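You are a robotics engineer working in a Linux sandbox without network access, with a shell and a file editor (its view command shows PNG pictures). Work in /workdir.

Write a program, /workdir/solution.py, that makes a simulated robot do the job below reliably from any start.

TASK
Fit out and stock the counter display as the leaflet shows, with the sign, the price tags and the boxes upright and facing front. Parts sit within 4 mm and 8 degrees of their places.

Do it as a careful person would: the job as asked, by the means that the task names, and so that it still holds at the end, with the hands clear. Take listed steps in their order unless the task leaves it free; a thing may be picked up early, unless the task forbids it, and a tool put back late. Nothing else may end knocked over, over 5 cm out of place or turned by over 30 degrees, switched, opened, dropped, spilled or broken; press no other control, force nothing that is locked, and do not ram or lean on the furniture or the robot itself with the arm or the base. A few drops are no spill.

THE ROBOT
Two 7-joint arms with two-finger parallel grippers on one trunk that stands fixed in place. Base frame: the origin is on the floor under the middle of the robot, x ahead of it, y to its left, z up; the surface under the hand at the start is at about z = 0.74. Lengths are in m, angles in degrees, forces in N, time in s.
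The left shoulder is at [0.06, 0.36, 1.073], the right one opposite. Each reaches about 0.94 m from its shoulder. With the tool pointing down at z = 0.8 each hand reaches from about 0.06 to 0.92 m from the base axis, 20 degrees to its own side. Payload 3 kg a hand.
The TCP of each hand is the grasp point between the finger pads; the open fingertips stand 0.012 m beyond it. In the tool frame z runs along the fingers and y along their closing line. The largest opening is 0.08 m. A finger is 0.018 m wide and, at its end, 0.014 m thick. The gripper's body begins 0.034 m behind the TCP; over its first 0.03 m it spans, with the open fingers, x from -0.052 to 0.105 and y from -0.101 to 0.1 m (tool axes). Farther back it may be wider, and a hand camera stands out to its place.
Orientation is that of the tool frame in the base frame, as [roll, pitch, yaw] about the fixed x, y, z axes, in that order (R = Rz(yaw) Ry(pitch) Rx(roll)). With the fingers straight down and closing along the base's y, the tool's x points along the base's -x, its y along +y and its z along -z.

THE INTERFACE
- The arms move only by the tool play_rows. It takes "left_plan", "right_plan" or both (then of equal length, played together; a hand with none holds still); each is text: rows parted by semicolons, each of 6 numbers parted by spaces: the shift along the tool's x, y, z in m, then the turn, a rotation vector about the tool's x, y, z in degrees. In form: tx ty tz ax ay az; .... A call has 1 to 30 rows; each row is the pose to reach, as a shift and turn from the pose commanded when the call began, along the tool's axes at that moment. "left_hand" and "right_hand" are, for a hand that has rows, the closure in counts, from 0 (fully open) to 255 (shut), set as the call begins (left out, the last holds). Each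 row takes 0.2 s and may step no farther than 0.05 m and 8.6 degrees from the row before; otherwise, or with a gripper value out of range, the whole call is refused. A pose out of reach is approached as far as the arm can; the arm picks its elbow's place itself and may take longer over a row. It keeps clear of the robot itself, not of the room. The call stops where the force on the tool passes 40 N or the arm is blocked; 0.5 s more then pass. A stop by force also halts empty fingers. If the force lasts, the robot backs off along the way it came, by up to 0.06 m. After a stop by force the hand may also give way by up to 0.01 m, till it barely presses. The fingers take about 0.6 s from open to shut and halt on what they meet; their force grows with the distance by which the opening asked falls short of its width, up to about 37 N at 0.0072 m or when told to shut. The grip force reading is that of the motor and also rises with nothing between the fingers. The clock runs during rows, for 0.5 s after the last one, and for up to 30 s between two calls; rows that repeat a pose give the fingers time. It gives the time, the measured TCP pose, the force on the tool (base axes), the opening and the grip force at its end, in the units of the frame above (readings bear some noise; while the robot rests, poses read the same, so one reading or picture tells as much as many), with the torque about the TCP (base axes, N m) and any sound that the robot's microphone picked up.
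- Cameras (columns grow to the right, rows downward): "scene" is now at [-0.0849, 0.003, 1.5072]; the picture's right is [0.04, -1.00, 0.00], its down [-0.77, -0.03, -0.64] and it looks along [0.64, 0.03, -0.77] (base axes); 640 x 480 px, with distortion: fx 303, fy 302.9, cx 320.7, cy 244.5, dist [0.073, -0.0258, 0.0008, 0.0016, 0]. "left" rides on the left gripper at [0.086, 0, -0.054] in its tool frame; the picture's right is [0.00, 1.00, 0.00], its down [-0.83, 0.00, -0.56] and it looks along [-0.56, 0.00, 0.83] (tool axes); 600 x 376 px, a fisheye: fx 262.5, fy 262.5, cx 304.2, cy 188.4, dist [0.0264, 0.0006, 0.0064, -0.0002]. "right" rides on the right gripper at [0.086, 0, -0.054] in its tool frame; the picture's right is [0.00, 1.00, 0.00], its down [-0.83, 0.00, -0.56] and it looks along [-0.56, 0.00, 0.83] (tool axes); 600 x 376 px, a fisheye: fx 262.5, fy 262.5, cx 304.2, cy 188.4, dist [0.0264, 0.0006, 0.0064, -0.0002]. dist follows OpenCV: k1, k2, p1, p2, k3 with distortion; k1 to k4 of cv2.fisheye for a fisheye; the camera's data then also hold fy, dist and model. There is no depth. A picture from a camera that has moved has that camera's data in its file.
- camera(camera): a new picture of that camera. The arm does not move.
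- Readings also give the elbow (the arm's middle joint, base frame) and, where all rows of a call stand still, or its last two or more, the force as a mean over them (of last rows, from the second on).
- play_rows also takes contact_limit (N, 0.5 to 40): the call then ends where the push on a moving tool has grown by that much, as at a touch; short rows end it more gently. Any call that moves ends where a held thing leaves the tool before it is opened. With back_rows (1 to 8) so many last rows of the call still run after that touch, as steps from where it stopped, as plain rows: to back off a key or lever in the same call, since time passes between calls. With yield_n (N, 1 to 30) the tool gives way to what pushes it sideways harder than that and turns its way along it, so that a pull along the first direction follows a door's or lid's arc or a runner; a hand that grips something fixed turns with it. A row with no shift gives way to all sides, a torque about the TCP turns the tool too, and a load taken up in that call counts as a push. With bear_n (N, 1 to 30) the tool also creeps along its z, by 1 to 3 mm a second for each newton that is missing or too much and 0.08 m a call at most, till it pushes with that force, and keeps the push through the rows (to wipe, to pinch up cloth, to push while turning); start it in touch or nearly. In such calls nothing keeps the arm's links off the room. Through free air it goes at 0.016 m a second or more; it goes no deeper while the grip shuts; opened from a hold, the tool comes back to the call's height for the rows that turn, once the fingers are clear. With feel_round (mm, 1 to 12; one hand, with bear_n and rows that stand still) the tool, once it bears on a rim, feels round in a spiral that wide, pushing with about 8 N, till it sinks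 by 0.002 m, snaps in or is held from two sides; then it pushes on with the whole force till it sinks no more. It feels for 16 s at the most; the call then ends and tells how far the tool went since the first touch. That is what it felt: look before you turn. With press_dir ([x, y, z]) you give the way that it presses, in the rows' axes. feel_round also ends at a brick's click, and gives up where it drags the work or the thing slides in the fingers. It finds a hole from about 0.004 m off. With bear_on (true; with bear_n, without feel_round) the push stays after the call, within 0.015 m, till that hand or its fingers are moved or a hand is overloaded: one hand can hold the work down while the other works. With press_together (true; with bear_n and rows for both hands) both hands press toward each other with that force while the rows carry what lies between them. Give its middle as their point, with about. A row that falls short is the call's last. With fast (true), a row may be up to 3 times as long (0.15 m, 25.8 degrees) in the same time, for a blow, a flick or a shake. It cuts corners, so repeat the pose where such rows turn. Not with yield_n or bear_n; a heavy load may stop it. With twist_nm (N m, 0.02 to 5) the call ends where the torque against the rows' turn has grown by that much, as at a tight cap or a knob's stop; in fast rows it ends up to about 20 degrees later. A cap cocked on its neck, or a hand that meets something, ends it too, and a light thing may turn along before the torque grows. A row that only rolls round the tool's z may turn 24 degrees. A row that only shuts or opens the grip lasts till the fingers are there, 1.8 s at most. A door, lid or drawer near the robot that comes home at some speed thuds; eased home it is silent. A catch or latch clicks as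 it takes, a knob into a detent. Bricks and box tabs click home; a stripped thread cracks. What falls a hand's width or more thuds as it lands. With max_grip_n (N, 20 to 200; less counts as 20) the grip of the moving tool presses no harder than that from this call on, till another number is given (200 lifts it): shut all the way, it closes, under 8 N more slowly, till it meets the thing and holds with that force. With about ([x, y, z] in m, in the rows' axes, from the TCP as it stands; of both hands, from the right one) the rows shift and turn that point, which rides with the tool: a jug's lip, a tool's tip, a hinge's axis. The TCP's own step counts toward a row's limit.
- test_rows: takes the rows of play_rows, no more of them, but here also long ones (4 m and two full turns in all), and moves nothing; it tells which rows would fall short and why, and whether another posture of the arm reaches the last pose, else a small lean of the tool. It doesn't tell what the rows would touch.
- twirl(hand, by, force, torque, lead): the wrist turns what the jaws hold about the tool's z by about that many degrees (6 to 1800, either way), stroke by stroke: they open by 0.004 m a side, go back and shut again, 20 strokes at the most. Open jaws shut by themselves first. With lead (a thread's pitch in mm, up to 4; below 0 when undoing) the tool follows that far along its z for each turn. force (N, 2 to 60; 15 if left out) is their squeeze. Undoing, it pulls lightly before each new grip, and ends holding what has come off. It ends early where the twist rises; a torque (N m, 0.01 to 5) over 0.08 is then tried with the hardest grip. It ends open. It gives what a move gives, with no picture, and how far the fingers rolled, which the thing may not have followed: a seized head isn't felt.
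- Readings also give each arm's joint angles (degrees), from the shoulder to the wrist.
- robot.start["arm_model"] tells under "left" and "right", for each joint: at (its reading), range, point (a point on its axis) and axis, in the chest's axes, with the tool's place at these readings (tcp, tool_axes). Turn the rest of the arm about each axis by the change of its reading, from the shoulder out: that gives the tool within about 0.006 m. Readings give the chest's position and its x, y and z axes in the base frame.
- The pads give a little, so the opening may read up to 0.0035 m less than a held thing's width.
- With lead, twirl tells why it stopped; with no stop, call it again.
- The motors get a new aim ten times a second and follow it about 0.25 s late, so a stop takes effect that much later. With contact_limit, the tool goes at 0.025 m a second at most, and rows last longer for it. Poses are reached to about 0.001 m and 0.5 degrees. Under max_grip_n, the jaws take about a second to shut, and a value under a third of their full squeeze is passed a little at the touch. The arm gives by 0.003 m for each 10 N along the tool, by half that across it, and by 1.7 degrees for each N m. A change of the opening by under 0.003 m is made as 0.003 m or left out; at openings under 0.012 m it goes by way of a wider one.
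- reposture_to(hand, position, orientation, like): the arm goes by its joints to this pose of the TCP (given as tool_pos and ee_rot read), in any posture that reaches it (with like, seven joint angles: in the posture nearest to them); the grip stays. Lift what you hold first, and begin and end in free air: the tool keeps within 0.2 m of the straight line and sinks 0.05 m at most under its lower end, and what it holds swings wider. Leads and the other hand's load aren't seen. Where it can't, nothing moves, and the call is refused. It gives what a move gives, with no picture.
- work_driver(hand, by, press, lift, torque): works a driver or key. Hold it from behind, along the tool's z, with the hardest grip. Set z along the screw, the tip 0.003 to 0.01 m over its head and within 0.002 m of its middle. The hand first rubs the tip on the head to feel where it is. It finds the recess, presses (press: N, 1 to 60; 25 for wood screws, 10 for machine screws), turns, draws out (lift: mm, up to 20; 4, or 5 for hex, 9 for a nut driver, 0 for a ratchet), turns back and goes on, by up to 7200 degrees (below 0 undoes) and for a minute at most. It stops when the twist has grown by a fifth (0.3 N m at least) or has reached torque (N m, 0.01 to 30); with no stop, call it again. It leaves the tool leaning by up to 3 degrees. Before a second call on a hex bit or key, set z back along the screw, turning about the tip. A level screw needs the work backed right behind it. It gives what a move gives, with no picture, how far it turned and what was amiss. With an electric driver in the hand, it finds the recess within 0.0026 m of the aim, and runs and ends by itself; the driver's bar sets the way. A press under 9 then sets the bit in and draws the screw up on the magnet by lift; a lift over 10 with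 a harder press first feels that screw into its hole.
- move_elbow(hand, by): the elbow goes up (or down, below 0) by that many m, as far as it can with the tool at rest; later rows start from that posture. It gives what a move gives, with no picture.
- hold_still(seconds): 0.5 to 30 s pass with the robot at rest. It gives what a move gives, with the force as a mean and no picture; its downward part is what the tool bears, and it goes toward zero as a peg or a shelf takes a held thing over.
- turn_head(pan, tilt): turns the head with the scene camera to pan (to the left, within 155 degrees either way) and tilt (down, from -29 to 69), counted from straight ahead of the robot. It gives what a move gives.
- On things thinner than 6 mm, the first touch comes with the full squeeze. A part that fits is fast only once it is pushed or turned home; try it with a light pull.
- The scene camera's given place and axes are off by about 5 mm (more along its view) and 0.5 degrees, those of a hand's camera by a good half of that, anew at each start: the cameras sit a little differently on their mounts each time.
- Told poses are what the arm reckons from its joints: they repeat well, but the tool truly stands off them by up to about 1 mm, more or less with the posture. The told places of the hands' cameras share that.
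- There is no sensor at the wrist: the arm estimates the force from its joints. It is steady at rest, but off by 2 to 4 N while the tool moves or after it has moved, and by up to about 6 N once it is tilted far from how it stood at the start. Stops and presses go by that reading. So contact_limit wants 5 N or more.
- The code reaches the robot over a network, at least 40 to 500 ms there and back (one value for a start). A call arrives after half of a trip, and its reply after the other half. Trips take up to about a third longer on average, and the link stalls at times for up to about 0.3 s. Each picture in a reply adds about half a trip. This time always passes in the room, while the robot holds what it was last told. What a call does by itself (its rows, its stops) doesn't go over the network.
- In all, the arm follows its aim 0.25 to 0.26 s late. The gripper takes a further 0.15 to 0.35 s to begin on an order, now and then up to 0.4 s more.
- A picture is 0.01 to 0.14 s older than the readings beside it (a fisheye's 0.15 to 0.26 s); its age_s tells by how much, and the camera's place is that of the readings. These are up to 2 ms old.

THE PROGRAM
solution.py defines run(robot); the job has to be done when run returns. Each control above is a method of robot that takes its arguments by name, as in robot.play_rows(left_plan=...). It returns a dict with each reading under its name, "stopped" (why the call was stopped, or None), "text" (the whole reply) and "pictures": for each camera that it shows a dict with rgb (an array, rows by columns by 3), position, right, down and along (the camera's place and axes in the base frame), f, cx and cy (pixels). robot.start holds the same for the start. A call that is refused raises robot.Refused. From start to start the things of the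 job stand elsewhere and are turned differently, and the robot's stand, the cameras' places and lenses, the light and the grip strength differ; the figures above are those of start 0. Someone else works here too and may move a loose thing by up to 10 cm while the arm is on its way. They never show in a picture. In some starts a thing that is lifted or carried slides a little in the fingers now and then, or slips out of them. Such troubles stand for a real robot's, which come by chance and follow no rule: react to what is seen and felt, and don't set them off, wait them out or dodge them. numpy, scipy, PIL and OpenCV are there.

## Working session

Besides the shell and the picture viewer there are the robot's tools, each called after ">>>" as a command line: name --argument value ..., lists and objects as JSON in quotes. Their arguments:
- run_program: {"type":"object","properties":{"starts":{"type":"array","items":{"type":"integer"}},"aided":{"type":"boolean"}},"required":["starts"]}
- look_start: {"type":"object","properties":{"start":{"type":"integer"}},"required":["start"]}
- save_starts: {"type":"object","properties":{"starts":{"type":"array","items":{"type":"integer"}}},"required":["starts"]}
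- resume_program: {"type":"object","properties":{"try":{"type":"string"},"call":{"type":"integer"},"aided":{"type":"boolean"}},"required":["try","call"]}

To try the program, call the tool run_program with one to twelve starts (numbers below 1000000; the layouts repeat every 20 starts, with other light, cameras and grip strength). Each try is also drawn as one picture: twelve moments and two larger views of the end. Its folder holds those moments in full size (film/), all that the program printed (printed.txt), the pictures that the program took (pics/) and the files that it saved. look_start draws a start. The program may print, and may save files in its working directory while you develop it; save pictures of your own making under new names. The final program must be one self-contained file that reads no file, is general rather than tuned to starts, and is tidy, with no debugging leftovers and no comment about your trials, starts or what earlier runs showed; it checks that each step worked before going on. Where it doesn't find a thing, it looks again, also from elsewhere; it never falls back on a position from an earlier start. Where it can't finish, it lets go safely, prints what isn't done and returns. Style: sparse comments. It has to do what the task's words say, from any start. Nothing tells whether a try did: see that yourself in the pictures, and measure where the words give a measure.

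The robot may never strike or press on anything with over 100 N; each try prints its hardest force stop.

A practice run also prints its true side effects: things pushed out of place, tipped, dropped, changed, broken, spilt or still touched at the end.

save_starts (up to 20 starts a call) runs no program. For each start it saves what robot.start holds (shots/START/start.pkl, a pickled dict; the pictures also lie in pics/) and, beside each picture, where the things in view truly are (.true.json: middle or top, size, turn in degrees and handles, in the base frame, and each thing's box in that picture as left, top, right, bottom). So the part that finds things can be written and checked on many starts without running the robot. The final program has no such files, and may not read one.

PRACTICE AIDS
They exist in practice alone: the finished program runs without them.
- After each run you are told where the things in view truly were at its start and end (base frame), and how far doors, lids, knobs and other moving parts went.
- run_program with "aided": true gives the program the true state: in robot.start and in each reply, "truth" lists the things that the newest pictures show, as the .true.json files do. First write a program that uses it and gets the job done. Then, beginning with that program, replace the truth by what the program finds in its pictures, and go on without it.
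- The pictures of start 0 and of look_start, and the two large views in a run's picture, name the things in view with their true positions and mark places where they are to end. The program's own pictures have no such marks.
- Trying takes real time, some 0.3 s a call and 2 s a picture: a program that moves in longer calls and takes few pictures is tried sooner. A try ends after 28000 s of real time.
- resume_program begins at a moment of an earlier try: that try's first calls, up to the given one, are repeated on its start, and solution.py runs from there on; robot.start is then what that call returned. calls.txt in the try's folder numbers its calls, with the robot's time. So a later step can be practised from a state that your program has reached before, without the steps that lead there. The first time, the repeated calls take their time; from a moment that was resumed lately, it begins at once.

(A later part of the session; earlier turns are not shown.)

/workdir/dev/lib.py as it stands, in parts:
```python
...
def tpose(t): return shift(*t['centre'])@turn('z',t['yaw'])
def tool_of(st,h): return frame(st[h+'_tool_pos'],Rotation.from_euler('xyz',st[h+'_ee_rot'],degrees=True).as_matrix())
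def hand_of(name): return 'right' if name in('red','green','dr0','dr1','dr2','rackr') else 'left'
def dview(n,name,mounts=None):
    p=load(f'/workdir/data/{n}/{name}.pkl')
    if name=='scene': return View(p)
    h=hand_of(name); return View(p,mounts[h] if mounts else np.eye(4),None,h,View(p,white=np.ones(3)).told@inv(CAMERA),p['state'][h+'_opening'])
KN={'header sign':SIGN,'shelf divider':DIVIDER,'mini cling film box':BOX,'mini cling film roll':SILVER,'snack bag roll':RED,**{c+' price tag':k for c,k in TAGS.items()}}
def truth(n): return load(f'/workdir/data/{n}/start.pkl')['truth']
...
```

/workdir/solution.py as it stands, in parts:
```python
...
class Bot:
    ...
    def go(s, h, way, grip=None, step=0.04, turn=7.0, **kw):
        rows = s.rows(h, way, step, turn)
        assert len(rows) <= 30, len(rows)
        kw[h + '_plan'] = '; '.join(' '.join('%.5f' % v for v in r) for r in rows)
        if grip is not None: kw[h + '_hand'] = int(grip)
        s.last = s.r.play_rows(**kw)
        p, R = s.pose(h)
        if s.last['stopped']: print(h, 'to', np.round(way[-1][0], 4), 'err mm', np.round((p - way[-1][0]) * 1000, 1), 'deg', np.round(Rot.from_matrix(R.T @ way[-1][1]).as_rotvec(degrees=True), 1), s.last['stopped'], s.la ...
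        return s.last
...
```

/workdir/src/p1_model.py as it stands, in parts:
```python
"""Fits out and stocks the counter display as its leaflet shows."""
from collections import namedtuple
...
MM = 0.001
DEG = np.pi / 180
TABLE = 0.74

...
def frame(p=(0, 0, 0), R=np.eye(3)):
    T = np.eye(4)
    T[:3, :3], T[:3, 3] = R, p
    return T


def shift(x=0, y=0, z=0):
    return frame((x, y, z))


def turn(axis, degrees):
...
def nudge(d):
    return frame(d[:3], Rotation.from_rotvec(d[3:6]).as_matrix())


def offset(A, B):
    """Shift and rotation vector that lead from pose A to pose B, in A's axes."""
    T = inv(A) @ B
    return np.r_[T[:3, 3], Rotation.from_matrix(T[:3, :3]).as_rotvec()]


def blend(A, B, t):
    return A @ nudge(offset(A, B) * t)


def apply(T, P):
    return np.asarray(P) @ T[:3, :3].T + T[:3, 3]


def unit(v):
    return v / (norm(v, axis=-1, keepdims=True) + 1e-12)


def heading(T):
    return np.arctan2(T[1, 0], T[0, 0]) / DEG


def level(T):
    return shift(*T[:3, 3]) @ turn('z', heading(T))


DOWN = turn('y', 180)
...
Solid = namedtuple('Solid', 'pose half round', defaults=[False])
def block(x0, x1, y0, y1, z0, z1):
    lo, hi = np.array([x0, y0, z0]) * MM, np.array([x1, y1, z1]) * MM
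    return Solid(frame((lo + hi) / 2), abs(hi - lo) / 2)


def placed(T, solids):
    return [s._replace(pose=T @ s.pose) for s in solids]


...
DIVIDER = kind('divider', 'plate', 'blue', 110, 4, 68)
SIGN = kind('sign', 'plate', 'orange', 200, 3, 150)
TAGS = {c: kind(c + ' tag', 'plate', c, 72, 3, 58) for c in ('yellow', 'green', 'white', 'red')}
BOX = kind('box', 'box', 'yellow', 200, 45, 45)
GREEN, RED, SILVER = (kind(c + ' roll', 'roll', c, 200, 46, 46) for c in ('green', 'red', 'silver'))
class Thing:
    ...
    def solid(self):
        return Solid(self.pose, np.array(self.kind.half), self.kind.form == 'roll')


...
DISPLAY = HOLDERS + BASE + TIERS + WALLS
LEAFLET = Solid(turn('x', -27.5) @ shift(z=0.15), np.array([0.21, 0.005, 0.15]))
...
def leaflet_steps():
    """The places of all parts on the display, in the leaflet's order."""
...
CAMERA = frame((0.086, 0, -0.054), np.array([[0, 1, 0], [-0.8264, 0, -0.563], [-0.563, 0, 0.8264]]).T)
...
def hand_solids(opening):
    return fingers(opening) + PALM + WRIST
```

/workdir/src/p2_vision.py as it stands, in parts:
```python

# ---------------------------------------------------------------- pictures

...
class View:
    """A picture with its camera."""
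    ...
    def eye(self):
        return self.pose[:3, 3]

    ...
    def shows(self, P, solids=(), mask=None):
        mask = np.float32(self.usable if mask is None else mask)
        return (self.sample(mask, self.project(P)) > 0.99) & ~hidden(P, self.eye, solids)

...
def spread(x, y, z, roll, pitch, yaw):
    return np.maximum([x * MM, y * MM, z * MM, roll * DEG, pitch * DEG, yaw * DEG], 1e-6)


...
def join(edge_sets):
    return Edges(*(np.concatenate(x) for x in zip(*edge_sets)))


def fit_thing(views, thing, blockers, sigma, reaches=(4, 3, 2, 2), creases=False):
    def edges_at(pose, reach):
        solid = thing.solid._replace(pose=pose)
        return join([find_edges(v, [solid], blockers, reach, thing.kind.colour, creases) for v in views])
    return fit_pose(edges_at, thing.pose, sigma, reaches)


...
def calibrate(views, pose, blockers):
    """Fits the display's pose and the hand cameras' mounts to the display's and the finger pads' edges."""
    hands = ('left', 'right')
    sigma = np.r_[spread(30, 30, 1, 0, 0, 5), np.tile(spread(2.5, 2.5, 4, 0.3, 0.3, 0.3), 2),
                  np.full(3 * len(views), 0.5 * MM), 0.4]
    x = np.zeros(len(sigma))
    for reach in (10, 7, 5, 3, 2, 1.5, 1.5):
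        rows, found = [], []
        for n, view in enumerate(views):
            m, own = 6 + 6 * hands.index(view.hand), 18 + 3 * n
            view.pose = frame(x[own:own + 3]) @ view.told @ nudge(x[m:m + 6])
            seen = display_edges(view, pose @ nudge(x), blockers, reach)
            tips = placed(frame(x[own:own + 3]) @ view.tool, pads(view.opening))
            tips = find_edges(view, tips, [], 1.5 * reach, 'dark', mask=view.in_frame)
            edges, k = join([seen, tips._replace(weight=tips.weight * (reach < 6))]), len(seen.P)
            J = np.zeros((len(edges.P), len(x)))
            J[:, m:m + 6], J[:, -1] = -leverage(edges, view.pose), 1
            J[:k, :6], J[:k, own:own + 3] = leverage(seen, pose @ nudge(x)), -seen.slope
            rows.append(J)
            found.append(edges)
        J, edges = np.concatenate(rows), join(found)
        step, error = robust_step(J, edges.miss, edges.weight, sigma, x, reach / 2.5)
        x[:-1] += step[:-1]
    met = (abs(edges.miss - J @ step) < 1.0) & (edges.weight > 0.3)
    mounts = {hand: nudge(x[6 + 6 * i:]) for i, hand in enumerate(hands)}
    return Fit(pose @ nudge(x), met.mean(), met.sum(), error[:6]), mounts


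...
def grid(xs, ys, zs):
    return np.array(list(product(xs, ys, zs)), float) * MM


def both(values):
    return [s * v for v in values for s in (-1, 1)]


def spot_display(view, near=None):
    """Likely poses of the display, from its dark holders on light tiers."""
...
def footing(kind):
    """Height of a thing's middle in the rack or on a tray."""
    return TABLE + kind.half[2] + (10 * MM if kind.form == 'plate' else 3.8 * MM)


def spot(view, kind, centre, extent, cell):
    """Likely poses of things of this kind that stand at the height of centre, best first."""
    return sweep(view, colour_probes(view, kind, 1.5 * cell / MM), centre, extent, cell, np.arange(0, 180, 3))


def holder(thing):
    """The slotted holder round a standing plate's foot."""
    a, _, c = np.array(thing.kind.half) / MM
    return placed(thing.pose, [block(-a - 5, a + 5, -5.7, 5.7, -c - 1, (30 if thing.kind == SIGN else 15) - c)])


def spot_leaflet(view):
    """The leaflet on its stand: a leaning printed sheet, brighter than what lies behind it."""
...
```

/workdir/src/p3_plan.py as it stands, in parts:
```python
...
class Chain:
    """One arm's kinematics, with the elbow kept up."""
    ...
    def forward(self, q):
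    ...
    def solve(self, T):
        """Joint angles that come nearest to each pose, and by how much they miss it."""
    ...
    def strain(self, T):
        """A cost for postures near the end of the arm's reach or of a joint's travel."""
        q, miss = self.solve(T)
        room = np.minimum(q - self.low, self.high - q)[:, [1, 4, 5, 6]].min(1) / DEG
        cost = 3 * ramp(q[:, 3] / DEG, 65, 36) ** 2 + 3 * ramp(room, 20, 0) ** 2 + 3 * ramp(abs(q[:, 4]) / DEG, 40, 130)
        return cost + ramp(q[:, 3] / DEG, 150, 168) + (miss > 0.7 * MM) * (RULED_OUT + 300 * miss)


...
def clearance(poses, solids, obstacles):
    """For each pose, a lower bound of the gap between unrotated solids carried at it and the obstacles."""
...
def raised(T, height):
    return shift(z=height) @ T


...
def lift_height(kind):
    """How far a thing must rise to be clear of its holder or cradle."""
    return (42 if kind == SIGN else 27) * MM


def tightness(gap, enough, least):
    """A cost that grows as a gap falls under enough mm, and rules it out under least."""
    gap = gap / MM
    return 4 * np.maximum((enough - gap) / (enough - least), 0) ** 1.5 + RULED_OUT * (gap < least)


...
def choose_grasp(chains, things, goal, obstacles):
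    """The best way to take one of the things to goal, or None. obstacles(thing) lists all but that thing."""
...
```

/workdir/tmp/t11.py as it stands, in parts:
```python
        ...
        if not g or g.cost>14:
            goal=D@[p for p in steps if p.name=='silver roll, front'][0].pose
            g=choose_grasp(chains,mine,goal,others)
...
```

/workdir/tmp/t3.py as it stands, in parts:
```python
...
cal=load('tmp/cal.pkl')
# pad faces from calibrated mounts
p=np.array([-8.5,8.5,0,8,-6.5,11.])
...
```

```bash
cd /workdir && cat > src/p4_body.py <<'E'

# ---------------------------------------------------------------- moving and looking

class Setback(Exception):
    """A step went wrong; another attempt may still succeed."""


def twist(T):
    """The tool's turn about the vertical, in degrees from DOWN."""
    M = T @ DOWN
    return np.arctan2(M[1, 0] - M[0, 1], M[0, 0] + M[1, 1]) / DEG


def paced(path, stride, swing=7 * DEG):
    """Poses along a path, a stride or a swing apart at most, easing in and out."""
    steps = [offset(A, B) for A, B in zip(path, path[1:])]
    effort = np.cumsum([0] + [max(norm(d[:3]) / stride, norm(d[3:]) / swing) + 1e-9 for d in steps])
    if effort[-1] > 3 and stride > 0.01:
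        shares = np.r_[0.3, 0.7, np.ones(int(np.ceil(effort[-1])) - 2), 0.7, 0.3]
    else:
        shares = np.ones(int(np.ceil(effort[-1])))
    marks = np.interp(np.cumsum(shares) / shares.sum() * effort[-1], effort, np.arange(len(path)))
    return [path[k] @ nudge(steps[k] * (m - k)) for m, k in zip(marks, np.minimum(marks.astype(int), len(steps) - 1))]


class Body:
    """The robot's controls in terms of poses."""

    def __init__(self, robot):
        self.robot, self.reading = robot, robot.start
        self.chains = {hand: Chain(robot.start, hand) for hand in HANDS}
        self.mounts = {hand: np.eye(4) for hand in HANDS}
        self.whites = {}
        self.lenses = {hand: self.view(robot.start['pictures'][hand], hand) for hand in HANDS}

    def tool(self, hand):
        R = Rotation.from_euler('xyz', self.reading[hand + '_ee_rot'], degrees=True).as_matrix()
        return frame(self.reading[hand + '_tool_pos'], R)

    def opening(self, hand):
        return self.reading[hand + '_opening']

    def view(self, picture, camera):
        if camera == 'scene':
            return View(picture)
        return View(picture, self.mounts[camera], self.whites.get(camera), camera, self.tool(camera), self.opening(camera))

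    def look(self, camera):
        reply = self.robot.camera(camera=camera)
        self.reading = {**self.reading, **reply}
        return self.view(reply['pictures'][camera], camera)

    def play(self, hand, poses, opening=None, rest=2, **options):
        """Goes through the poses and rests; tells why the move was stopped, or None."""
        poses = list(poses) + [poses[-1]] * rest
        if opening is not None:
            options[hand + '_hand'] = int(round(255 * np.clip(1 - opening / OPEN, 0, 1)))
        for chunk in np.array_split(poses, int(np.ceil(len(poses) / 22))):
            rows = [offset(self.tool(hand), T) / [1, 1, 1, DEG, DEG, DEG] for T in chunk]
            options[hand + '_plan'] = '; '.join(' '.join(f'{x:.5f}' for x in row) for row in rows)
            self.reading = self.robot.play_rows(**options)
            if self.reading['stopped']:
                break
        return self.reading['stopped']

    def line(self, hand, *poses, stride=0.04, **options):
        return self.play(hand, paced([self.tool(hand), *poses], stride), **options)

    def settle(self, hand, pose):
        for _ in range(3):
            error = offset(self.tool(hand), pose)
            if norm(error[:3]) < 0.35 * MM and norm(error[3:]) < 0.2 * DEG:
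                break
            if self.line(hand, pose, stride=0.01):
                raise Setback('stopped: ' + self.reading['stopped'])

    def feel(self, hand, pose, limit, stride=2.5 * MM):
        """Creeps toward pose until a touch; tells how far short it stopped."""
        self.line(hand, pose, stride=stride, rest=1, contact_limit=limit)
        return norm(self.tool(hand)[:3, 3] - pose[:3, 3])

    def grip(self, hand, opening):
        self.play(hand, [self.tool(hand)], opening, rest=5)

    def route(self, hand, goal, obstacles, load):
        """A path to goal by way of the joints, no higher than the obstacles ask."""
        chain, start, best = self.chains[hand], self.tool(hand), None
        for height in (0, 0.9, 0.95, 1.0, 1.05, 1.1, 1.15, 1.2):
            ups = [raised(T, max(height - T[2, 3], 0)) for T in (start, goal)]
            stops = chain.solve(np.array([start, blend(start, ups[0], 0.5), *ups, blend(goal, ups[1], 0.5), goal]))[0]
            q = np.concatenate([np.linspace(a, b, int(abs(b - a).max() / (2 * DEG)) + 2) for a, b in zip(stops, stops[1:])])
            path = chain.forward(q)[0]
            gap = clearance(path, hand_solids(self.opening(hand)), obstacles)
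            if load:
                gap = np.minimum(gap, clearance(path @ load.pose, [load._replace(pose=np.eye(4))], obstacles))
            gone = np.cumsum(np.r_[0, norm(np.diff(path[:, :3, 3], axis=0), axis=1)])
            wanted = np.minimum(np.minimum(gap[0] + 0.15 * gone, gap[-1] + 0.15 * (gone[-1] - gone)), 0.025)
            lack = (wanted - gap).max()
            if best is None or lack < best[0] - 1 * MM:
                best = lack, [start, *path[1:-1], goal], gap.min() - min(gap[0], gap[-1], 0)
            if lack < 2 * MM:
                break
        if best[2] < -1 * MM:
            raise Setback('no free way')
        return best[1]

    def travel(self, hand, goal, obstacles, load=None):
        """Moves through free air, holding load (a solid in the tool's frame) if there is one."""
        if self.play(hand, paced(self.route(hand, goal, obstacles, load), 0.042)):
            raise Setback('stopped: ' + self.reading['stopped'])

    def untwist(self, hand):
        """Brings a drifted elbow back up; call it in free air."""
        chain, tool = self.chains[hand], self.tool(hand)
        q = chain.solve(tool[None])[0]
        joints = np.array(self.reading[hand + '_joint angles'])
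        if abs(joints[2]) > 25:
            angles = Rotation.from_matrix(tool[:3, :3]).as_euler('xyz', degrees=True)
            try:
                self.reading = self.robot.reposture_to(hand=hand, position=tool[:3, 3].tolist(),
                                                       orientation=angles.tolist(), like=(q[0] / DEG).tolist())
            except self.robot.Refused:
                pass

    def vantages(self, hand, centre, points, distance, yaw, asides, obstacles):
        """Tool poses from which the hand's camera sees the points, as (cost, pose), best first."""
        poses, costs = [], []
        for dyaw, tilt, slant, aside, far in product([0, 180] + both([25, 50, 90, 135]), (0, 15, -15, -30),
                                                     (23, 35), asides, (1, 1.3)):
            T = turn('z', yaw + dyaw) @ turn('y', tilt) @ DOWN
            ray = unit(np.array([-np.sin(slant * DEG), aside, np.cos(slant * DEG)]))
            poses.append(shift(*centre) @ T @ shift(*(-far * distance * ray - CAMERA[:3, 3])))
            costs.append(abs(dyaw) / 60 + abs(tilt) / 20 + (slant - 23) / 20 + 3 * (far - 1) + 0.5 * asides.index(aside))
        poses = np.array(poses)
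        costs = costs + self.chains[hand].strain(poses) + tightness(clearance(poses, hand_solids(OPEN), obstacles), 50, 20)
        lens, found = self.lenses[hand], []
        for k in np.argsort(costs)[:40]:
            if costs[k] < min([RULED_OUT] + [cost for cost, _ in found]):
                lens.pose = poses[k] @ CAMERA
                found.append((costs[k] + 10 * (1 - lens.shows(points, obstacles).mean()), poses[k]))
        return sorted(found, key=lambda f: f[0])

E
cat > src/p5_job.py <<'E'

# ---------------------------------------------------------------- the job

PARK = {'left': shift(0.32, 0.62, 1.15) @ DOWN, 'right': shift(0.32, -0.62, 1.15) @ DOWN}
TABLE_TOP = block(0, 2000, -1500, 1500, 700, 748)


def rim_points(thing):
    a, b, c = np.array(thing.kind.half) / MM
    return apply(thing.pose, grid(np.linspace(-a, a, 5), both([b + 1]), [c + 1 if thing.kind.form != 'roll' else 12]))


def overlap(a, b):
    return clearance(a.pose[None], [Solid(np.eye(4), np.array(a.kind.half) * [0.9, 0.6, 0.6])], [b.solid])[0] < 0


class Job:
    def __init__(self, robot):
        self.body = Body(robot)
        self.steps = leaflet_steps()
        self.display = None
        self.fixtures = [TABLE_TOP]
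        self.stock, self.done = [], {}

    # ---- what is where

    def things(self):
        return self.stock + list(self.done.values())

    def obstacles(self, but=None):
        return self.fixtures + [t.solid for t in self.things() if t is not but]

    def blockers(self, thing):
        return self.obstacles(thing) + (holder(thing) if thing.kind.form == 'plate' else [])

    def wanted(self, kind):
        return sum(p.kind == kind and p.name not in self.done for p in self.steps)

    def park(self, hand):
        if norm(self.body.tool(hand)[:3, 3] - PARK[hand][:3, 3]) > 0.02:
            self.body.travel(hand, PARK[hand], self.obstacles())
            self.body.untwist(hand)

    def go(self, hand, pose, held=None, grip=None):
        self.park(HANDS[1 - HANDS.index(hand)])
        load = held and held.solid._replace(pose=inv(grip))
        self.body.travel(hand, pose, self.obstacles(held), load)

    def look_at(self, centre, points, distance, hands=HANDS, yaw=0, asides=(0,)):
        choices = [(cost + 2 * norm(centre - self.body.chains[hand].points[0]), hand, pose) for hand in hands
                   for cost, pose in self.body.vantages(hand, centre, points, distance, yaw, asides, self.obstacles())]
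        if not choices:
            raise Setback('no place to look from')
        _, hand, pose = min(choices, key=lambda c: c[0])
        self.go(hand, pose)
        self.body.untwist(hand)
        return self.body.look(hand)

    def look_closely(self, thing, hand, yaw):
        """A picture of one thing from above and, unless it is a roll, a little from its front."""
        front = np.sign((turn('z', yaw) @ DOWN)[:3, 1] @ thing.pose[:3, 1]) or 1
        aside = {'plate': 0.4, 'box': 0.3, 'roll': 0}[thing.kind.form] * front
        top = raised(thing.pose, thing.kind.half[2] * 0.7)[:3, 3]
        distance = 0.155 + 0.7 * thing.kind.half[0]
        return self.look_at(top, rim_points(thing), distance, [hand], yaw, (aside, -aside) if aside else (0, -0.2, 0.2))

    def survey(self):
        for hand in HANDS:
            self.body.travel(hand, PARK[hand], self.obstacles())
        scene = self.body.look('scene')
        self.fixtures += [s for _, pose in spot_leaflet(scene)[:1] for s in placed(pose, [LEAFLET._replace(half=LEAFLET.half + 0.015)])]
        glimpses = {k: spot(scene, k, (0.55, 0, footing(k)), 0.8, 4 * MM) for k in (SIGN, DIVIDER, BOX, SILVER, RED, GREEN)}
        self.stock = [Thing(k, pose) for k, found in glimpses.items() for _, pose in found[:self.wanted(k)]]
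        self.measure_display(spot_display(scene)[0][1])
        for kinds in ((RED,), (GREEN,), (SILVER,), (BOX,), (SIGN, DIVIDER, *TAGS.values())):
            rough = [t for t in self.stock if t.kind in kinds]
            centre = np.mean([t.pose[:3, 3] for t in rough], 0)
            if SIGN in kinds:
                centre = centre - [0.03, 0, 0.02]
            view = self.look_at(centre, np.concatenate([rim_points(t) for t in rough]), 0.33)
            self.stock = [t for t in self.stock if t not in rough]
            for kind in kinds:
                self.stock += self.detect(view, kind, centre, 0.28)[:self.wanted(kind)]
        dev('survey', self)  #DEV

    def measure_display(self, rough):
        solids = placed(rough, DISPLAY)
        points = apply(rough, grid((-220, -110, 0, 110, 220), (-150, 0, 150), [120]))
        self.fixtures += solids
        views = []
        for hand, yaws in (('left', (20, -45, -110)), ('right', (-20, 45, 110))):
            views += [self.look_at(apply(rough, (0, 0, 0.05)), points, 0.31, [hand], yaw) for yaw in yaws]
            self.body.whites[hand] = np.median([v.white for v in views[-3:]], 0)
        fit, self.body.mounts = calibrate(views, spot_display(views[1], rough)[0][1], [t.solid for t in self.stock])
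        dev('calibrated', self, fit)  #DEV
        self.display = fit.pose
        self.fixtures = self.fixtures[:-len(solids)] + placed(fit.pose, DISPLAY)

    def detect(self, view, kind, centre, extent):
        """The things of this kind in a picture that aren't known yet, surest first."""
        found = []
        for score, pose in spot(view, kind, (*centre[:2], footing(kind)), extent, 2 * MM):
            thing = Thing(kind, pose)
            if not any(overlap(thing, other) for other in self.things()):
                fit = fit_thing([view], thing, self.blockers(thing), spread(10, 10, 0.3, 0, 0, 5), (5, 4, 3, 2, 2), kind == BOX)
                if fit.support > 0.55 and fit.count > 15:
                    thing.pose = fit.pose
                    if thing.pose[0, 1] < 0 if kind.form == 'plate' else thing.pose[0, 0] < 0:
                        thing.pose = thing.pose @ turn('z', 180)
                    found.append((score * fit.support, thing))
        return [thing for _, thing in sorted(found, key=lambda f: -f[0])]

    # ---- one part

    def pick(self, grasp):
        body, hand, thing = self.body, grasp.hand, grasp.thing
        view = self.look_closely(thing, hand, twist(thing.pose @ grasp.pick))
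        fit = fit_thing([view], thing, self.blockers(thing), spread(5, 5, 0.3, 0, 0, 3), creases=thing.kind == BOX)
        dev('pre', self, view, thing, fit)  #DEV
        if fit.support < 0.55:
            self.stock.remove(thing)
            self.stock += self.detect(view, thing.kind, thing.pose[:3, 3], 0.2)[:1]
            raise Setback('it has moved')
        thing.pose = fit.pose
        tool = thing.pose @ grasp.pick
        body.grip(hand, grasp.wide)
        reach = thing.kind.half[2] - grasp.pick[2, 3] + 30 * MM
        above = raised(tool, reach) if thing.kind.form != 'roll' else tool @ shift(z=-reach)
        self.go(hand, above)
        body.settle(hand, above)
        view = body.look(hand)
        dev('near', self, view, thing)  #DEV
        if body.feel(hand, tool, 7, 4 * MM) > 3 * MM:
            body.line(hand, above)
            raise Setback('the fingers met something')
        body.settle(hand, tool)
        body.grip(hand, 0)
        grip = inv(thing.pose) @ body.tool(hand)
        grip[1, 3] = grasp.pick[1, 3]
        view = body.look(hand)
        dev('gripped', self, view, thing, grip)  #DEV
        if body.line(hand, raised(body.tool(hand), lift_height(thing.kind) + 8 * MM), stride=0.01):
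            raise Setback('stopped')
        view = body.look(hand)
        dev('lifted', self, view, thing, grip)  #DEV
        return grasp.grip @ inv(grasp.pick) @ grip

    def put(self, grasp, grip):
        body, hand, thing = self.body, grasp.hand, grasp.thing
        tool = grasp.release @ grip
        above = raised(tool, lift_height(thing.kind) + 8 * MM - (0 if thing.kind.form == 'plate' else 10 * MM))
        self.go(hand, above, thing, grip)
        body.settle(hand, above)
        view = body.look(hand)
        dev('hover', self, view, thing, grip)  #DEV
        plate = thing.kind.form == 'plate'
        short = body.feel(hand, raised(tool, -(2.5 if plate else 1) * MM), 10 if plate else 7)
        dev('down', self, hand, thing, short)  #DEV
        body.grip(hand, grasp.slack)
        dev('open', self, hand, thing)  #DEV
        back = body.tool(hand)
        body.line(hand, back @ shift(z=-0.03) if thing.kind.form == 'roll' else raised(back, 0.035), stride=0.008)

    def do(self, place):
        goal = self.display @ place.pose
        grasp = choose_grasp(self.body.chains, [t for t in self.stock if t.kind == place.kind], goal, self.obstacles)
        if not grasp:
            raise Setback('no grasp')
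        dev('grasp', self, place, grasp)  #DEV
        thing = grasp.thing
        self.put(grasp, self.pick(grasp))
        thing.pose = goal
        self.stock.remove(thing)
        self.done[place.name] = thing
        self.body.grip(grasp.hand, OPEN)
        view = self.look_closely(thing, grasp.hand, twist(self.body.tool(grasp.hand)))
        fit = fit_thing([view], thing, self.blockers(thing), spread(4, 4, 1, 0, 1, 3), creases=thing.kind == BOX)
        dev('post', self, view, thing, fit)  #DEV

    def work(self):
        self.survey()
        for place in self.steps:
            for _ in range(3):
                try:
                    self.do(place)
                    break
                except Setback as setback:
                    print(f'{place.name}: {setback}')
            else:
                break
        for hand in HANDS:
            self.park(hand)


def run(robot):
    Job(robot).work()
E
sed -i "s/^TABLE = 0.74/TABLE = 0.74\nOPEN = 0.08\nHANDS = ('left', 'right')/" src/p1_model.py
sed -i "/^    hands = ('left', 'right')/d; s/hands.index(view.hand)/HANDS.index(view.hand)/; s/enumerate(hands)/enumerate(HANDS)/" src/p2_vision.py
cat > dev/hooks.py <<'E'


# ================= dev hooks
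import pickle, time, traceback
LOG = open('log.txt', 'w'); REC = []; STATE = {'n': 0, 'truth': None, 'pic': None, 'calls': 0}
NAMES = {'sign': 'header sign', 'divider': 'shelf divider', 'box': 'mini cling film box', 'silver roll': 'mini cling film roll', 'red roll': 'snack bag roll'}
def log(*a): LOG.write(' '.join(str(x) for x in a) + '\n'); LOG.flush()
def fmt(v, d=1): return '[' + ' '.join('%.*f' % (d, x) for x in v) + ']'
UN = np.array([MM] * 3 + [DEG] * 3)
def vs_truth(kind, pose):
    name = NAMES.get(kind.name, kind.name.replace(' tag', ' price tag'))
    c = [t for t in STATE['truth'] or [] if t['name'] == name]
    if not c: return ''
    t = min(c, key=lambda t: norm(np.array(t['centre']) - pose[:3, 3])); e = apply(inv(level(pose)), t['centre']) / MM
    if norm(e) > 130: return ''
    return 'true%s y%.0f t%s' % (fmt(e), (t['yaw'] - heading(pose) + 90) % 180 - 90, t['tilt'])
class Spy:
    def __init__(s, r): s.r = r; s.start = r.start; s.Refused = r.Refused; STATE['truth'] = r.start.get('truth')
    def __getattr__(s, name):
        f = getattr(s.r, name)
        def call(**kw):
            STATE['calls'] += 1
            try: r = f(**kw)
            except s.r.Refused as e: log('REFUSED', name, e); raise
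            if r.get('truth'): STATE['truth'] = r['truth']
            if name == 'camera':
                STATE['n'] += 1; p = dict(r['pictures'][kw['camera']]); ok, png = cv2.imencode('.png', p.pop('rgb')); p['png'] = png
                p['state'] = {k: v for k, v in r.items() if k not in ('pictures', 'text')}; p['camera'] = kw['camera']
                pickle.dump(p, open('p%03d.pkl' % STATE['n'], 'wb'))
            elif name != 'test_rows':
                h = kw.get('hand') or ('left' if 'left_plan' in kw else 'right')
                REC.append((STATE['calls'], name, {k: v for k, v in kw.items()}, {k: v for k, v in r.items() if k != 'pictures'}))
                if name != 'play_rows': log('   #%d' % STATE['calls'], name, h, r.get(h + '_joint angles'))
                if r['stopped'] and 'contact_limit' not in kw: log('   #%d STOP' % STATE['calls'], r['stopped'][:150])
                extra = [l for l in r['text'].split('\n') if 'sound' in l.lower() or 'heard' in l.lower()]
                if extra: log('   #%d' % STATE['calls'], extra)
            return r
        return call
EV = []
def dev(what, job, *a):
    b = job.body; n = STATE['n']; ev = dict(what=what, pic=n, call=STATE['calls'], mounts=dict(b.mounts), whites=dict(b.whites), display=job.display,
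        things=[(t.kind.name, t.pose.copy()) for t in job.things()], truth=STATE['truth'])
    for x in a:
        if isinstance(x, Thing): ev['kind'] = x.kind.name; ev['pose'] = x.pose.copy(); ev['index'] = job.things().index(x) if x in job.things() else None
        elif isinstance(x, Fit): ev['fit'] = tuple(x)
        elif isinstance(x, np.ndarray) and x.shape == (4, 4): ev['grip'] = x.copy()
    EV.append(ev); pre = '  %s p%d #%d' % (what, n, STATE['calls'])
    if what == 'calibrated':
        t = [t for t in STATE['truth'] or [] if t['name'] == 'counter display']
        log(pre, '%.2f' % a[0].support, fmt(a[0].pose[:3, 3] / MM), '%.1f' % heading(a[0].pose), t and (t[0]['centre'], t[0]['yaw']))
    elif what == 'survey': log(pre, len(job.stock), '; '.join(t.kind.name[:3] + vs_truth(t.kind, t.pose)[4:-3] for t in job.stock))
    elif what == 'grasp':
        g = a[1]; z = g.grip[:3, 2]
        log('%s: %s c%.1f s%.0f cam%+d ln%.0f rl%.0f rel%s t=%.0f' % (a[0].name, g.hand[0], g.cost, g.grip[0, 3] / MM, np.sign(g.grip[0, 0]), np.arcsin(z[0]) / DEG, np.arctan2(z[1], -z[2]) / DEG, fmt(offset(job.display @ a[0].pose, g.release)[1:3] / MM, 0), b.reading['t']))
    elif what in ('pre', 'post'):
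        v, t, f = a; log(pre, 'sup%.2f' % f.support, fmt(offset(t.pose, f.pose) / UN), vs_truth(t.kind, f.pose))
    elif what in ('gripped', 'lifted', 'hover'):
        v, t, g = a[:3]; h = v.hand; T = b.tool(h) @ inv(g)
        log(pre, 'op%.1f' % (b.opening(h) / MM), 'F' + fmt(b.reading[h + '_ft_force']), vs_truth(t.kind, T), *(['fit%.2f/%d' % (a[3].support, a[3].count), fmt(offset(T, a[3].pose) / UN)] if len(a) > 3 else []))
    elif what == 'down': log(pre, 'short%.1f' % (a[2] / MM), 'F' + fmt(b.reading[a[0] + '_ft_force']), (b.reading['stopped'] or '')[:30], 'q' + fmt(b.reading[a[0] + '_joint angles'], 0))
    elif what == 'note': log(pre, *[x for x in a if isinstance(x, (str, int, float))])
_run = run
def run(robot):
    t0 = time.time()
    try: _run(Spy(robot))
    except Exception: log(traceback.format_exc()); print(traceback.format_exc()[-600:])
    pickle.dump((EV, REC), open('ev.pkl', 'wb')); log('real %.0f s cpu %.0f' % (time.time() - t0, time.process_time()))
E
cat > build.sh <<'E'
#!/bin/sh
# build.sh dev|final
cd /workdir
if [ "$1" = final ]; then cat src/p*.py | grep -v '#DEV' > solution.py; else cat src/p*.py dev/hooks.py > solution.py; fi
python3 -m py_compile solution.py && rm -rf __pycache__; wc -l solution.py
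E
chmod +x build.sh; ./build.sh dev
```

```text
1187 solution.py
```

>>> run_program --starts '[13]' --aided true

```text
start 13: the program ran to its end; ended at 1130 s after 625 calls; force stops 0; side effects: none; picture: runs/010_start13/film.png
truly, at the start (base frame, m): counter display middle [0.599, 0.038, 0.797], turned -87.0 degrees; white price tag middle [0.298, -0.023, 0.779], turned -90.0 degrees; red price tag middle [0.297, 0.197, 0.779], turned -90.0 degrees; yellow price tag middle [0.298, -0.133, 0.779], turned -90.0 degrees; green price tag middle [0.297, 0.087, 0.779], turned -90.0 degrees; shelf divider middle [0.355, 0.207, 0.784], turned -90.0 degrees; shelf divider middle [0.356, -0.143, 0.784], turned -90.0 degrees; header sign middle [0.356, 0.032, 0.825], turned -90.0 degrees; mini cling film roll middle [0.408, 0.356, 0.767], turned 1.0 degrees; mini cling film roll middle [0.409, 0.444, 0.767], turned -3.0 degrees; mini cling film roll middle [0.41, 0.532, 0.767], turned 0.0 degrees; mini cling film box middle [0.633, 0.333, 0.766], turned 0.0 degrees; mini cling film box middle [0.634, 0.408, 0.766], turned -2.0 degrees; mini cling film box middle [0.635, 0.483, 0.766], turned 0.0 degrees; mini cling film box middle [0.635, 0.558, 0.766], turned -2.0 degrees; snack bag roll middle [0.445, -0.329, 0.767], turned -175.0 degrees
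truly, at the end (base frame, m): counter display middle [0.599, 0.038, 0.797], turned -87.0 degrees; white price tag middle [0.447, 0.143, 0.777], turned -87.0 degrees; red price tag middle [0.459, -0.082, 0.777], turned -87.0 degrees; yellow price tag middle [0.595, 0.151, 0.838], turned -87.0 degrees; green price tag middle [0.606, -0.075, 0.838], turned -87.0 degrees; shelf divider middle [0.525, 0.034, 0.798], turned 3.0 degrees; shelf divider middle [0.673, 0.042, 0.859], turned -177.0 degrees; header sign middle [0.746, 0.045, 0.9], turned -87.0 degrees; mini cling film roll middle [0.552, 0.145, 0.787], turned -87.0 degrees; mini cling film roll middle [0.489, 0.145, 0.787], turned 93.0 degrees; mini cling film roll middle [0.52, 0.148, 0.821], turned -87.0 degrees; mini cling film box middle [0.637, 0.153, 0.892], turned -87.0 degrees; mini cling film box middle [0.638, 0.153, 0.847], turned -87.0 degrees; mini cling film box middle [0.701, 0.155, 0.892], turned -88.0 degrees; snack bag roll middle [0.563, -0.078, 0.787], turned -87.0 degrees; snack bag roll middle [0.5, -0.079, 0.787], turned 93.0 degrees
```

```bash
cd /workdir; ls; ls runs; wc -l src/*.py dev/*.py; cat build.sh
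```

```text
build.sh
data
dev
pics
runs
shots
solution.py
src
start0
tmp
002_start1
003_start13
004_start13
005_start13
006_start13
007_start20
008_start21
008_start22
008_start23
008_start24
008_start25
008_start26
008_start27
008_start28
008_start29
008_start30
009_start31
009_start32
009_start33
009_start34
009_start35
009_start36
009_start37
009_start38
009_start39
010_start13
  187 src/p1_model.py
  384 src/p2_vision.py
  211 src/p3_plan.py
  142 src/p4_body.py
  196 src/p5_job.py
   39 dev/ba.py
   80 dev/base.py
   92 dev/fitdisp.py
   67 dev/hooks.py
   34 dev/lib.py
   16 dev/mont.py
   16 dev/ortho.py
   17 dev/show.py
 1481 total
#!/bin/sh
# build.sh dev|final
cd /workdir
if [ "$1" = final ]; then cat src/p*.py | grep -v '#DEV' > solution.py; else cat src/p*.py dev/hooks.py > solution.py; fi
python3 -m py_compile solution.py && rm -rf __pycache__; wc -l solution.py
```

```bash
cd /workdir; cat src/p1_model.py
```

```text
"""Fits out and stocks the counter display as its leaflet shows."""
from collections import namedtuple
from itertools import product

import cv2
import numpy as np
from numpy.linalg import inv, norm
from scipy.ndimage import gaussian_filter1d, map_coordinates
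from scipy.spatial.transform import Rotation

MM = 0.001
DEG = np.pi / 180
TABLE = 0.74
OPEN = 0.08
HANDS = ('left', 'right')


# ---------------------------------------------------------------- geometry

def frame(p=(0, 0, 0), R=np.eye(3)):
    T = np.eye(4)
    T[:3, :3], T[:3, 3] = R, p
    return T


def shift(x=0, y=0, z=0):
    return frame((x, y, z))


def turn(axis, degrees):
    i = 'xyz'.index(axis)
    j, k = (i + 1) % 3, (i + 2) % 3
    T = np.eye(4)
    T[j, j] = T[k, k] = np.cos(degrees * DEG)
    T[k, j] = np.sin(degrees * DEG)
    T[j, k] = -T[k, j]
    return T


def nudge(d):
    return frame(d[:3], Rotation.from_rotvec(d[3:6]).as_matrix())


def offset(A, B):
    """Shift and rotation vector that lead from pose A to pose B, in A's axes."""
    T = inv(A) @ B
    return np.r_[T[:3, 3], Rotation.from_matrix(T[:3, :3]).as_rotvec()]


def blend(A, B, t):
    return A @ nudge(offset(A, B) * t)


def apply(T, P):
    return np.asarray(P) @ T[:3, :3].T + T[:3, 3]


def unit(v):
    return v / (norm(v, axis=-1, keepdims=True) + 1e-12)


def heading(T):
    return np.arctan2(T[1, 0], T[0, 0]) / DEG


def level(T):
    return shift(*T[:3, 3]) @ turn('z', heading(T))


DOWN = turn('y', 180)

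# A box, or if round a cylinder along its x axis.
Solid = namedtuple('Solid', 'pose half round', defaults=[False])


def block(x0, x1, y0, y1, z0, z1):
    lo, hi = np.array([x0, y0, z0]) * MM, np.array([x1, y1, z1]) * MM
    return Solid(frame((lo + hi) / 2), abs(hi - lo) / 2)


def placed(T, solids):
    return [s._replace(pose=T @ s.pose) for s in solids]


# ---------------------------------------------------------------- the kit
# A thing's x runs along it, its z up, and its printed front faces -y.

Kind = namedtuple('Kind', 'name form colour half')


def kind(name, form, colour, *size):
    return Kind(name, form, colour, tuple(s * MM / 2 for s in size))


DIVIDER = kind('divider', 'plate', 'blue', 110, 4, 68)
SIGN = kind('sign', 'plate', 'orange', 200, 3, 150)
TAGS = {c: kind(c + ' tag', 'plate', c, 72, 3, 58) for c in ('yellow', 'green', 'white', 'red')}
BOX = kind('box', 'box', 'yellow', 200, 45, 45)
GREEN, RED, SILVER = (kind(c + ' roll', 'roll', c, 200, 46, 46) for c in ('green', 'red', 'silver'))


class Thing:
    def __init__(self, kind, pose):
        self.kind, self.pose = kind, pose

    @property
    def solid(self):
        return Solid(self.pose, np.array(self.kind.half), self.kind.form == 'roll')


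# The display's x runs to the right, its y to the back and its z up from the table; in mm.
LOWER, UPPER = (-73.1, 24.8), (74.8, 85.4)
LOWER_TAGS, UPPER_TAGS, SIGN_SLOT = (-145.7, 9.8), (2.2, 70), (147.3, 85)
BAY = 112.5

HOLDERS = [block(-6.2, 6.2, y - 60, y + 60, z, z + 15) for y, z in (LOWER, UPPER)]
HOLDERS += [block(x - 41, x + 41, y - 5.7, y + 5.7, z, z + 15)
            for x in (-BAY, BAY) for y, z in (LOWER_TAGS, UPPER_TAGS)]
HOLDERS += [block(-105, 105, SIGN_SLOT[0] - 5.6, SIGN_SLOT[0] + 5.6, 85, 114.6)]
BASE = [block(-222, 222, -153.5, 153.5, 0, 9.6)]
TIERS = [block(-222, 222, -140, -4, 10, LOWER[1]), block(-222, 222, -4, 153, 10, 70),
         block(-222, 222, 8.1, 153, 70, UPPER[1])]
WALLS = [block(s * 218.5, s * 222, y - 64, y + 64, z, z + 30) for s in (-1, 1) for y, z in (LOWER, UPPER)]
DISPLAY = HOLDERS + BASE + TIERS + WALLS

LEAFLET = Solid(turn('x', -27.5) @ shift(z=0.15), np.array([0.21, 0.005, 0.15]))

Place = namedtuple('Place', 'name kind pose rests_on')


def leaflet_steps():
    """The places of all parts on the display, in the leaflet's order."""
    steps = []

    def add(name, kind, x, y, foot, yaw=0, rests_on=()):
        pose = shift(x * MM, y * MM, foot * MM + kind.half[2]) @ turn('z', yaw)
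        steps.append(Place(name, kind, pose, rests_on))

    def pair(name, kind, x, tier, spread):
        add(name + ', back', kind, x, tier[0] + spread, tier[1])
        add(name + ', front', kind, x, tier[0] - spread, tier[1])

    def top_roll(kind, x, tier):
        add(kind.name + ', top', kind, x, tier[0], tier[1] + 34,
            rests_on=(kind.name + ', back', kind.name + ', front'))

    add('upper divider', DIVIDER, 0, *UPPER, yaw=90)
    add('lower divider', DIVIDER, 0, *LOWER, yaw=90)
    add('sign', SIGN, 0, *SIGN_SLOT)
    for colour, x, row in (('yellow', -BAY, UPPER_TAGS), ('green', BAY, UPPER_TAGS),
                           ('white', -BAY, LOWER_TAGS), ('red', BAY, LOWER_TAGS)):
        add(colour + ' tag', TAGS[colour], x, *row)
    pair('box', BOX, -BAY, UPPER, 30.5)
    for side, y in (('back', 30.5), ('front', -30.5)):
        add('box, top ' + side, BOX, -BAY, UPPER[0] + y, UPPER[1] + 45, rests_on=('box, ' + side,))
    pair(GREEN.name, GREEN, BAY, UPPER, 31)
    top_roll(GREEN, BAY, UPPER)
    pair(RED.name, RED, BAY, LOWER, 31)
    pair(SILVER.name, SILVER, -BAY, LOWER, 31)
    top_roll(RED, BAY, LOWER)
    top_roll(SILVER, -BAY, LOWER)
    return steps


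# ---------------------------------------------------------------- the hand

CAMERA = frame((0.086, 0, -0.054), np.array([[0, 1, 0], [-0.8264, 0, -0.563], [-0.563, 0, 0.8264]]).T)
PALM = [block(-20, 20, -101, 101, -66, -34), block(-31, 31, -103, 103, -110, -66)]
WRIST = [block(20, 113, -16, 16, -110, -45), block(-53, -20, -16, 16, -85, -45),
         block(-26, 26, -103, 103, -155, -110), block(-26, 26, -46, 46, -260, -110),
         block(-38, 38, -37, 37, -260, -110), block(-46, 46, -26, 26, -260, -110)]


def fingers(opening):
    y = opening / MM / 2
    return [block(-w, w, s * y, s * (y + thick), z0, z1) for s in (-1, 1)
            for w, thick, z0, z1 in ((9, 14.5, -7, 12), (9, 17.5, -12, -7), (10, 21, -18, -12), (11, 26, -34, -18))]


def pads(opening):
    y = opening / MM / 2
    return [block(-8.8, 8.1, s * (y - 0.2), s * (y + 8.9), -6.2, 9.6) for s in (-1, 1)]


def hand_solids(opening):
    return fingers(opening) + PALM + WRIST
```

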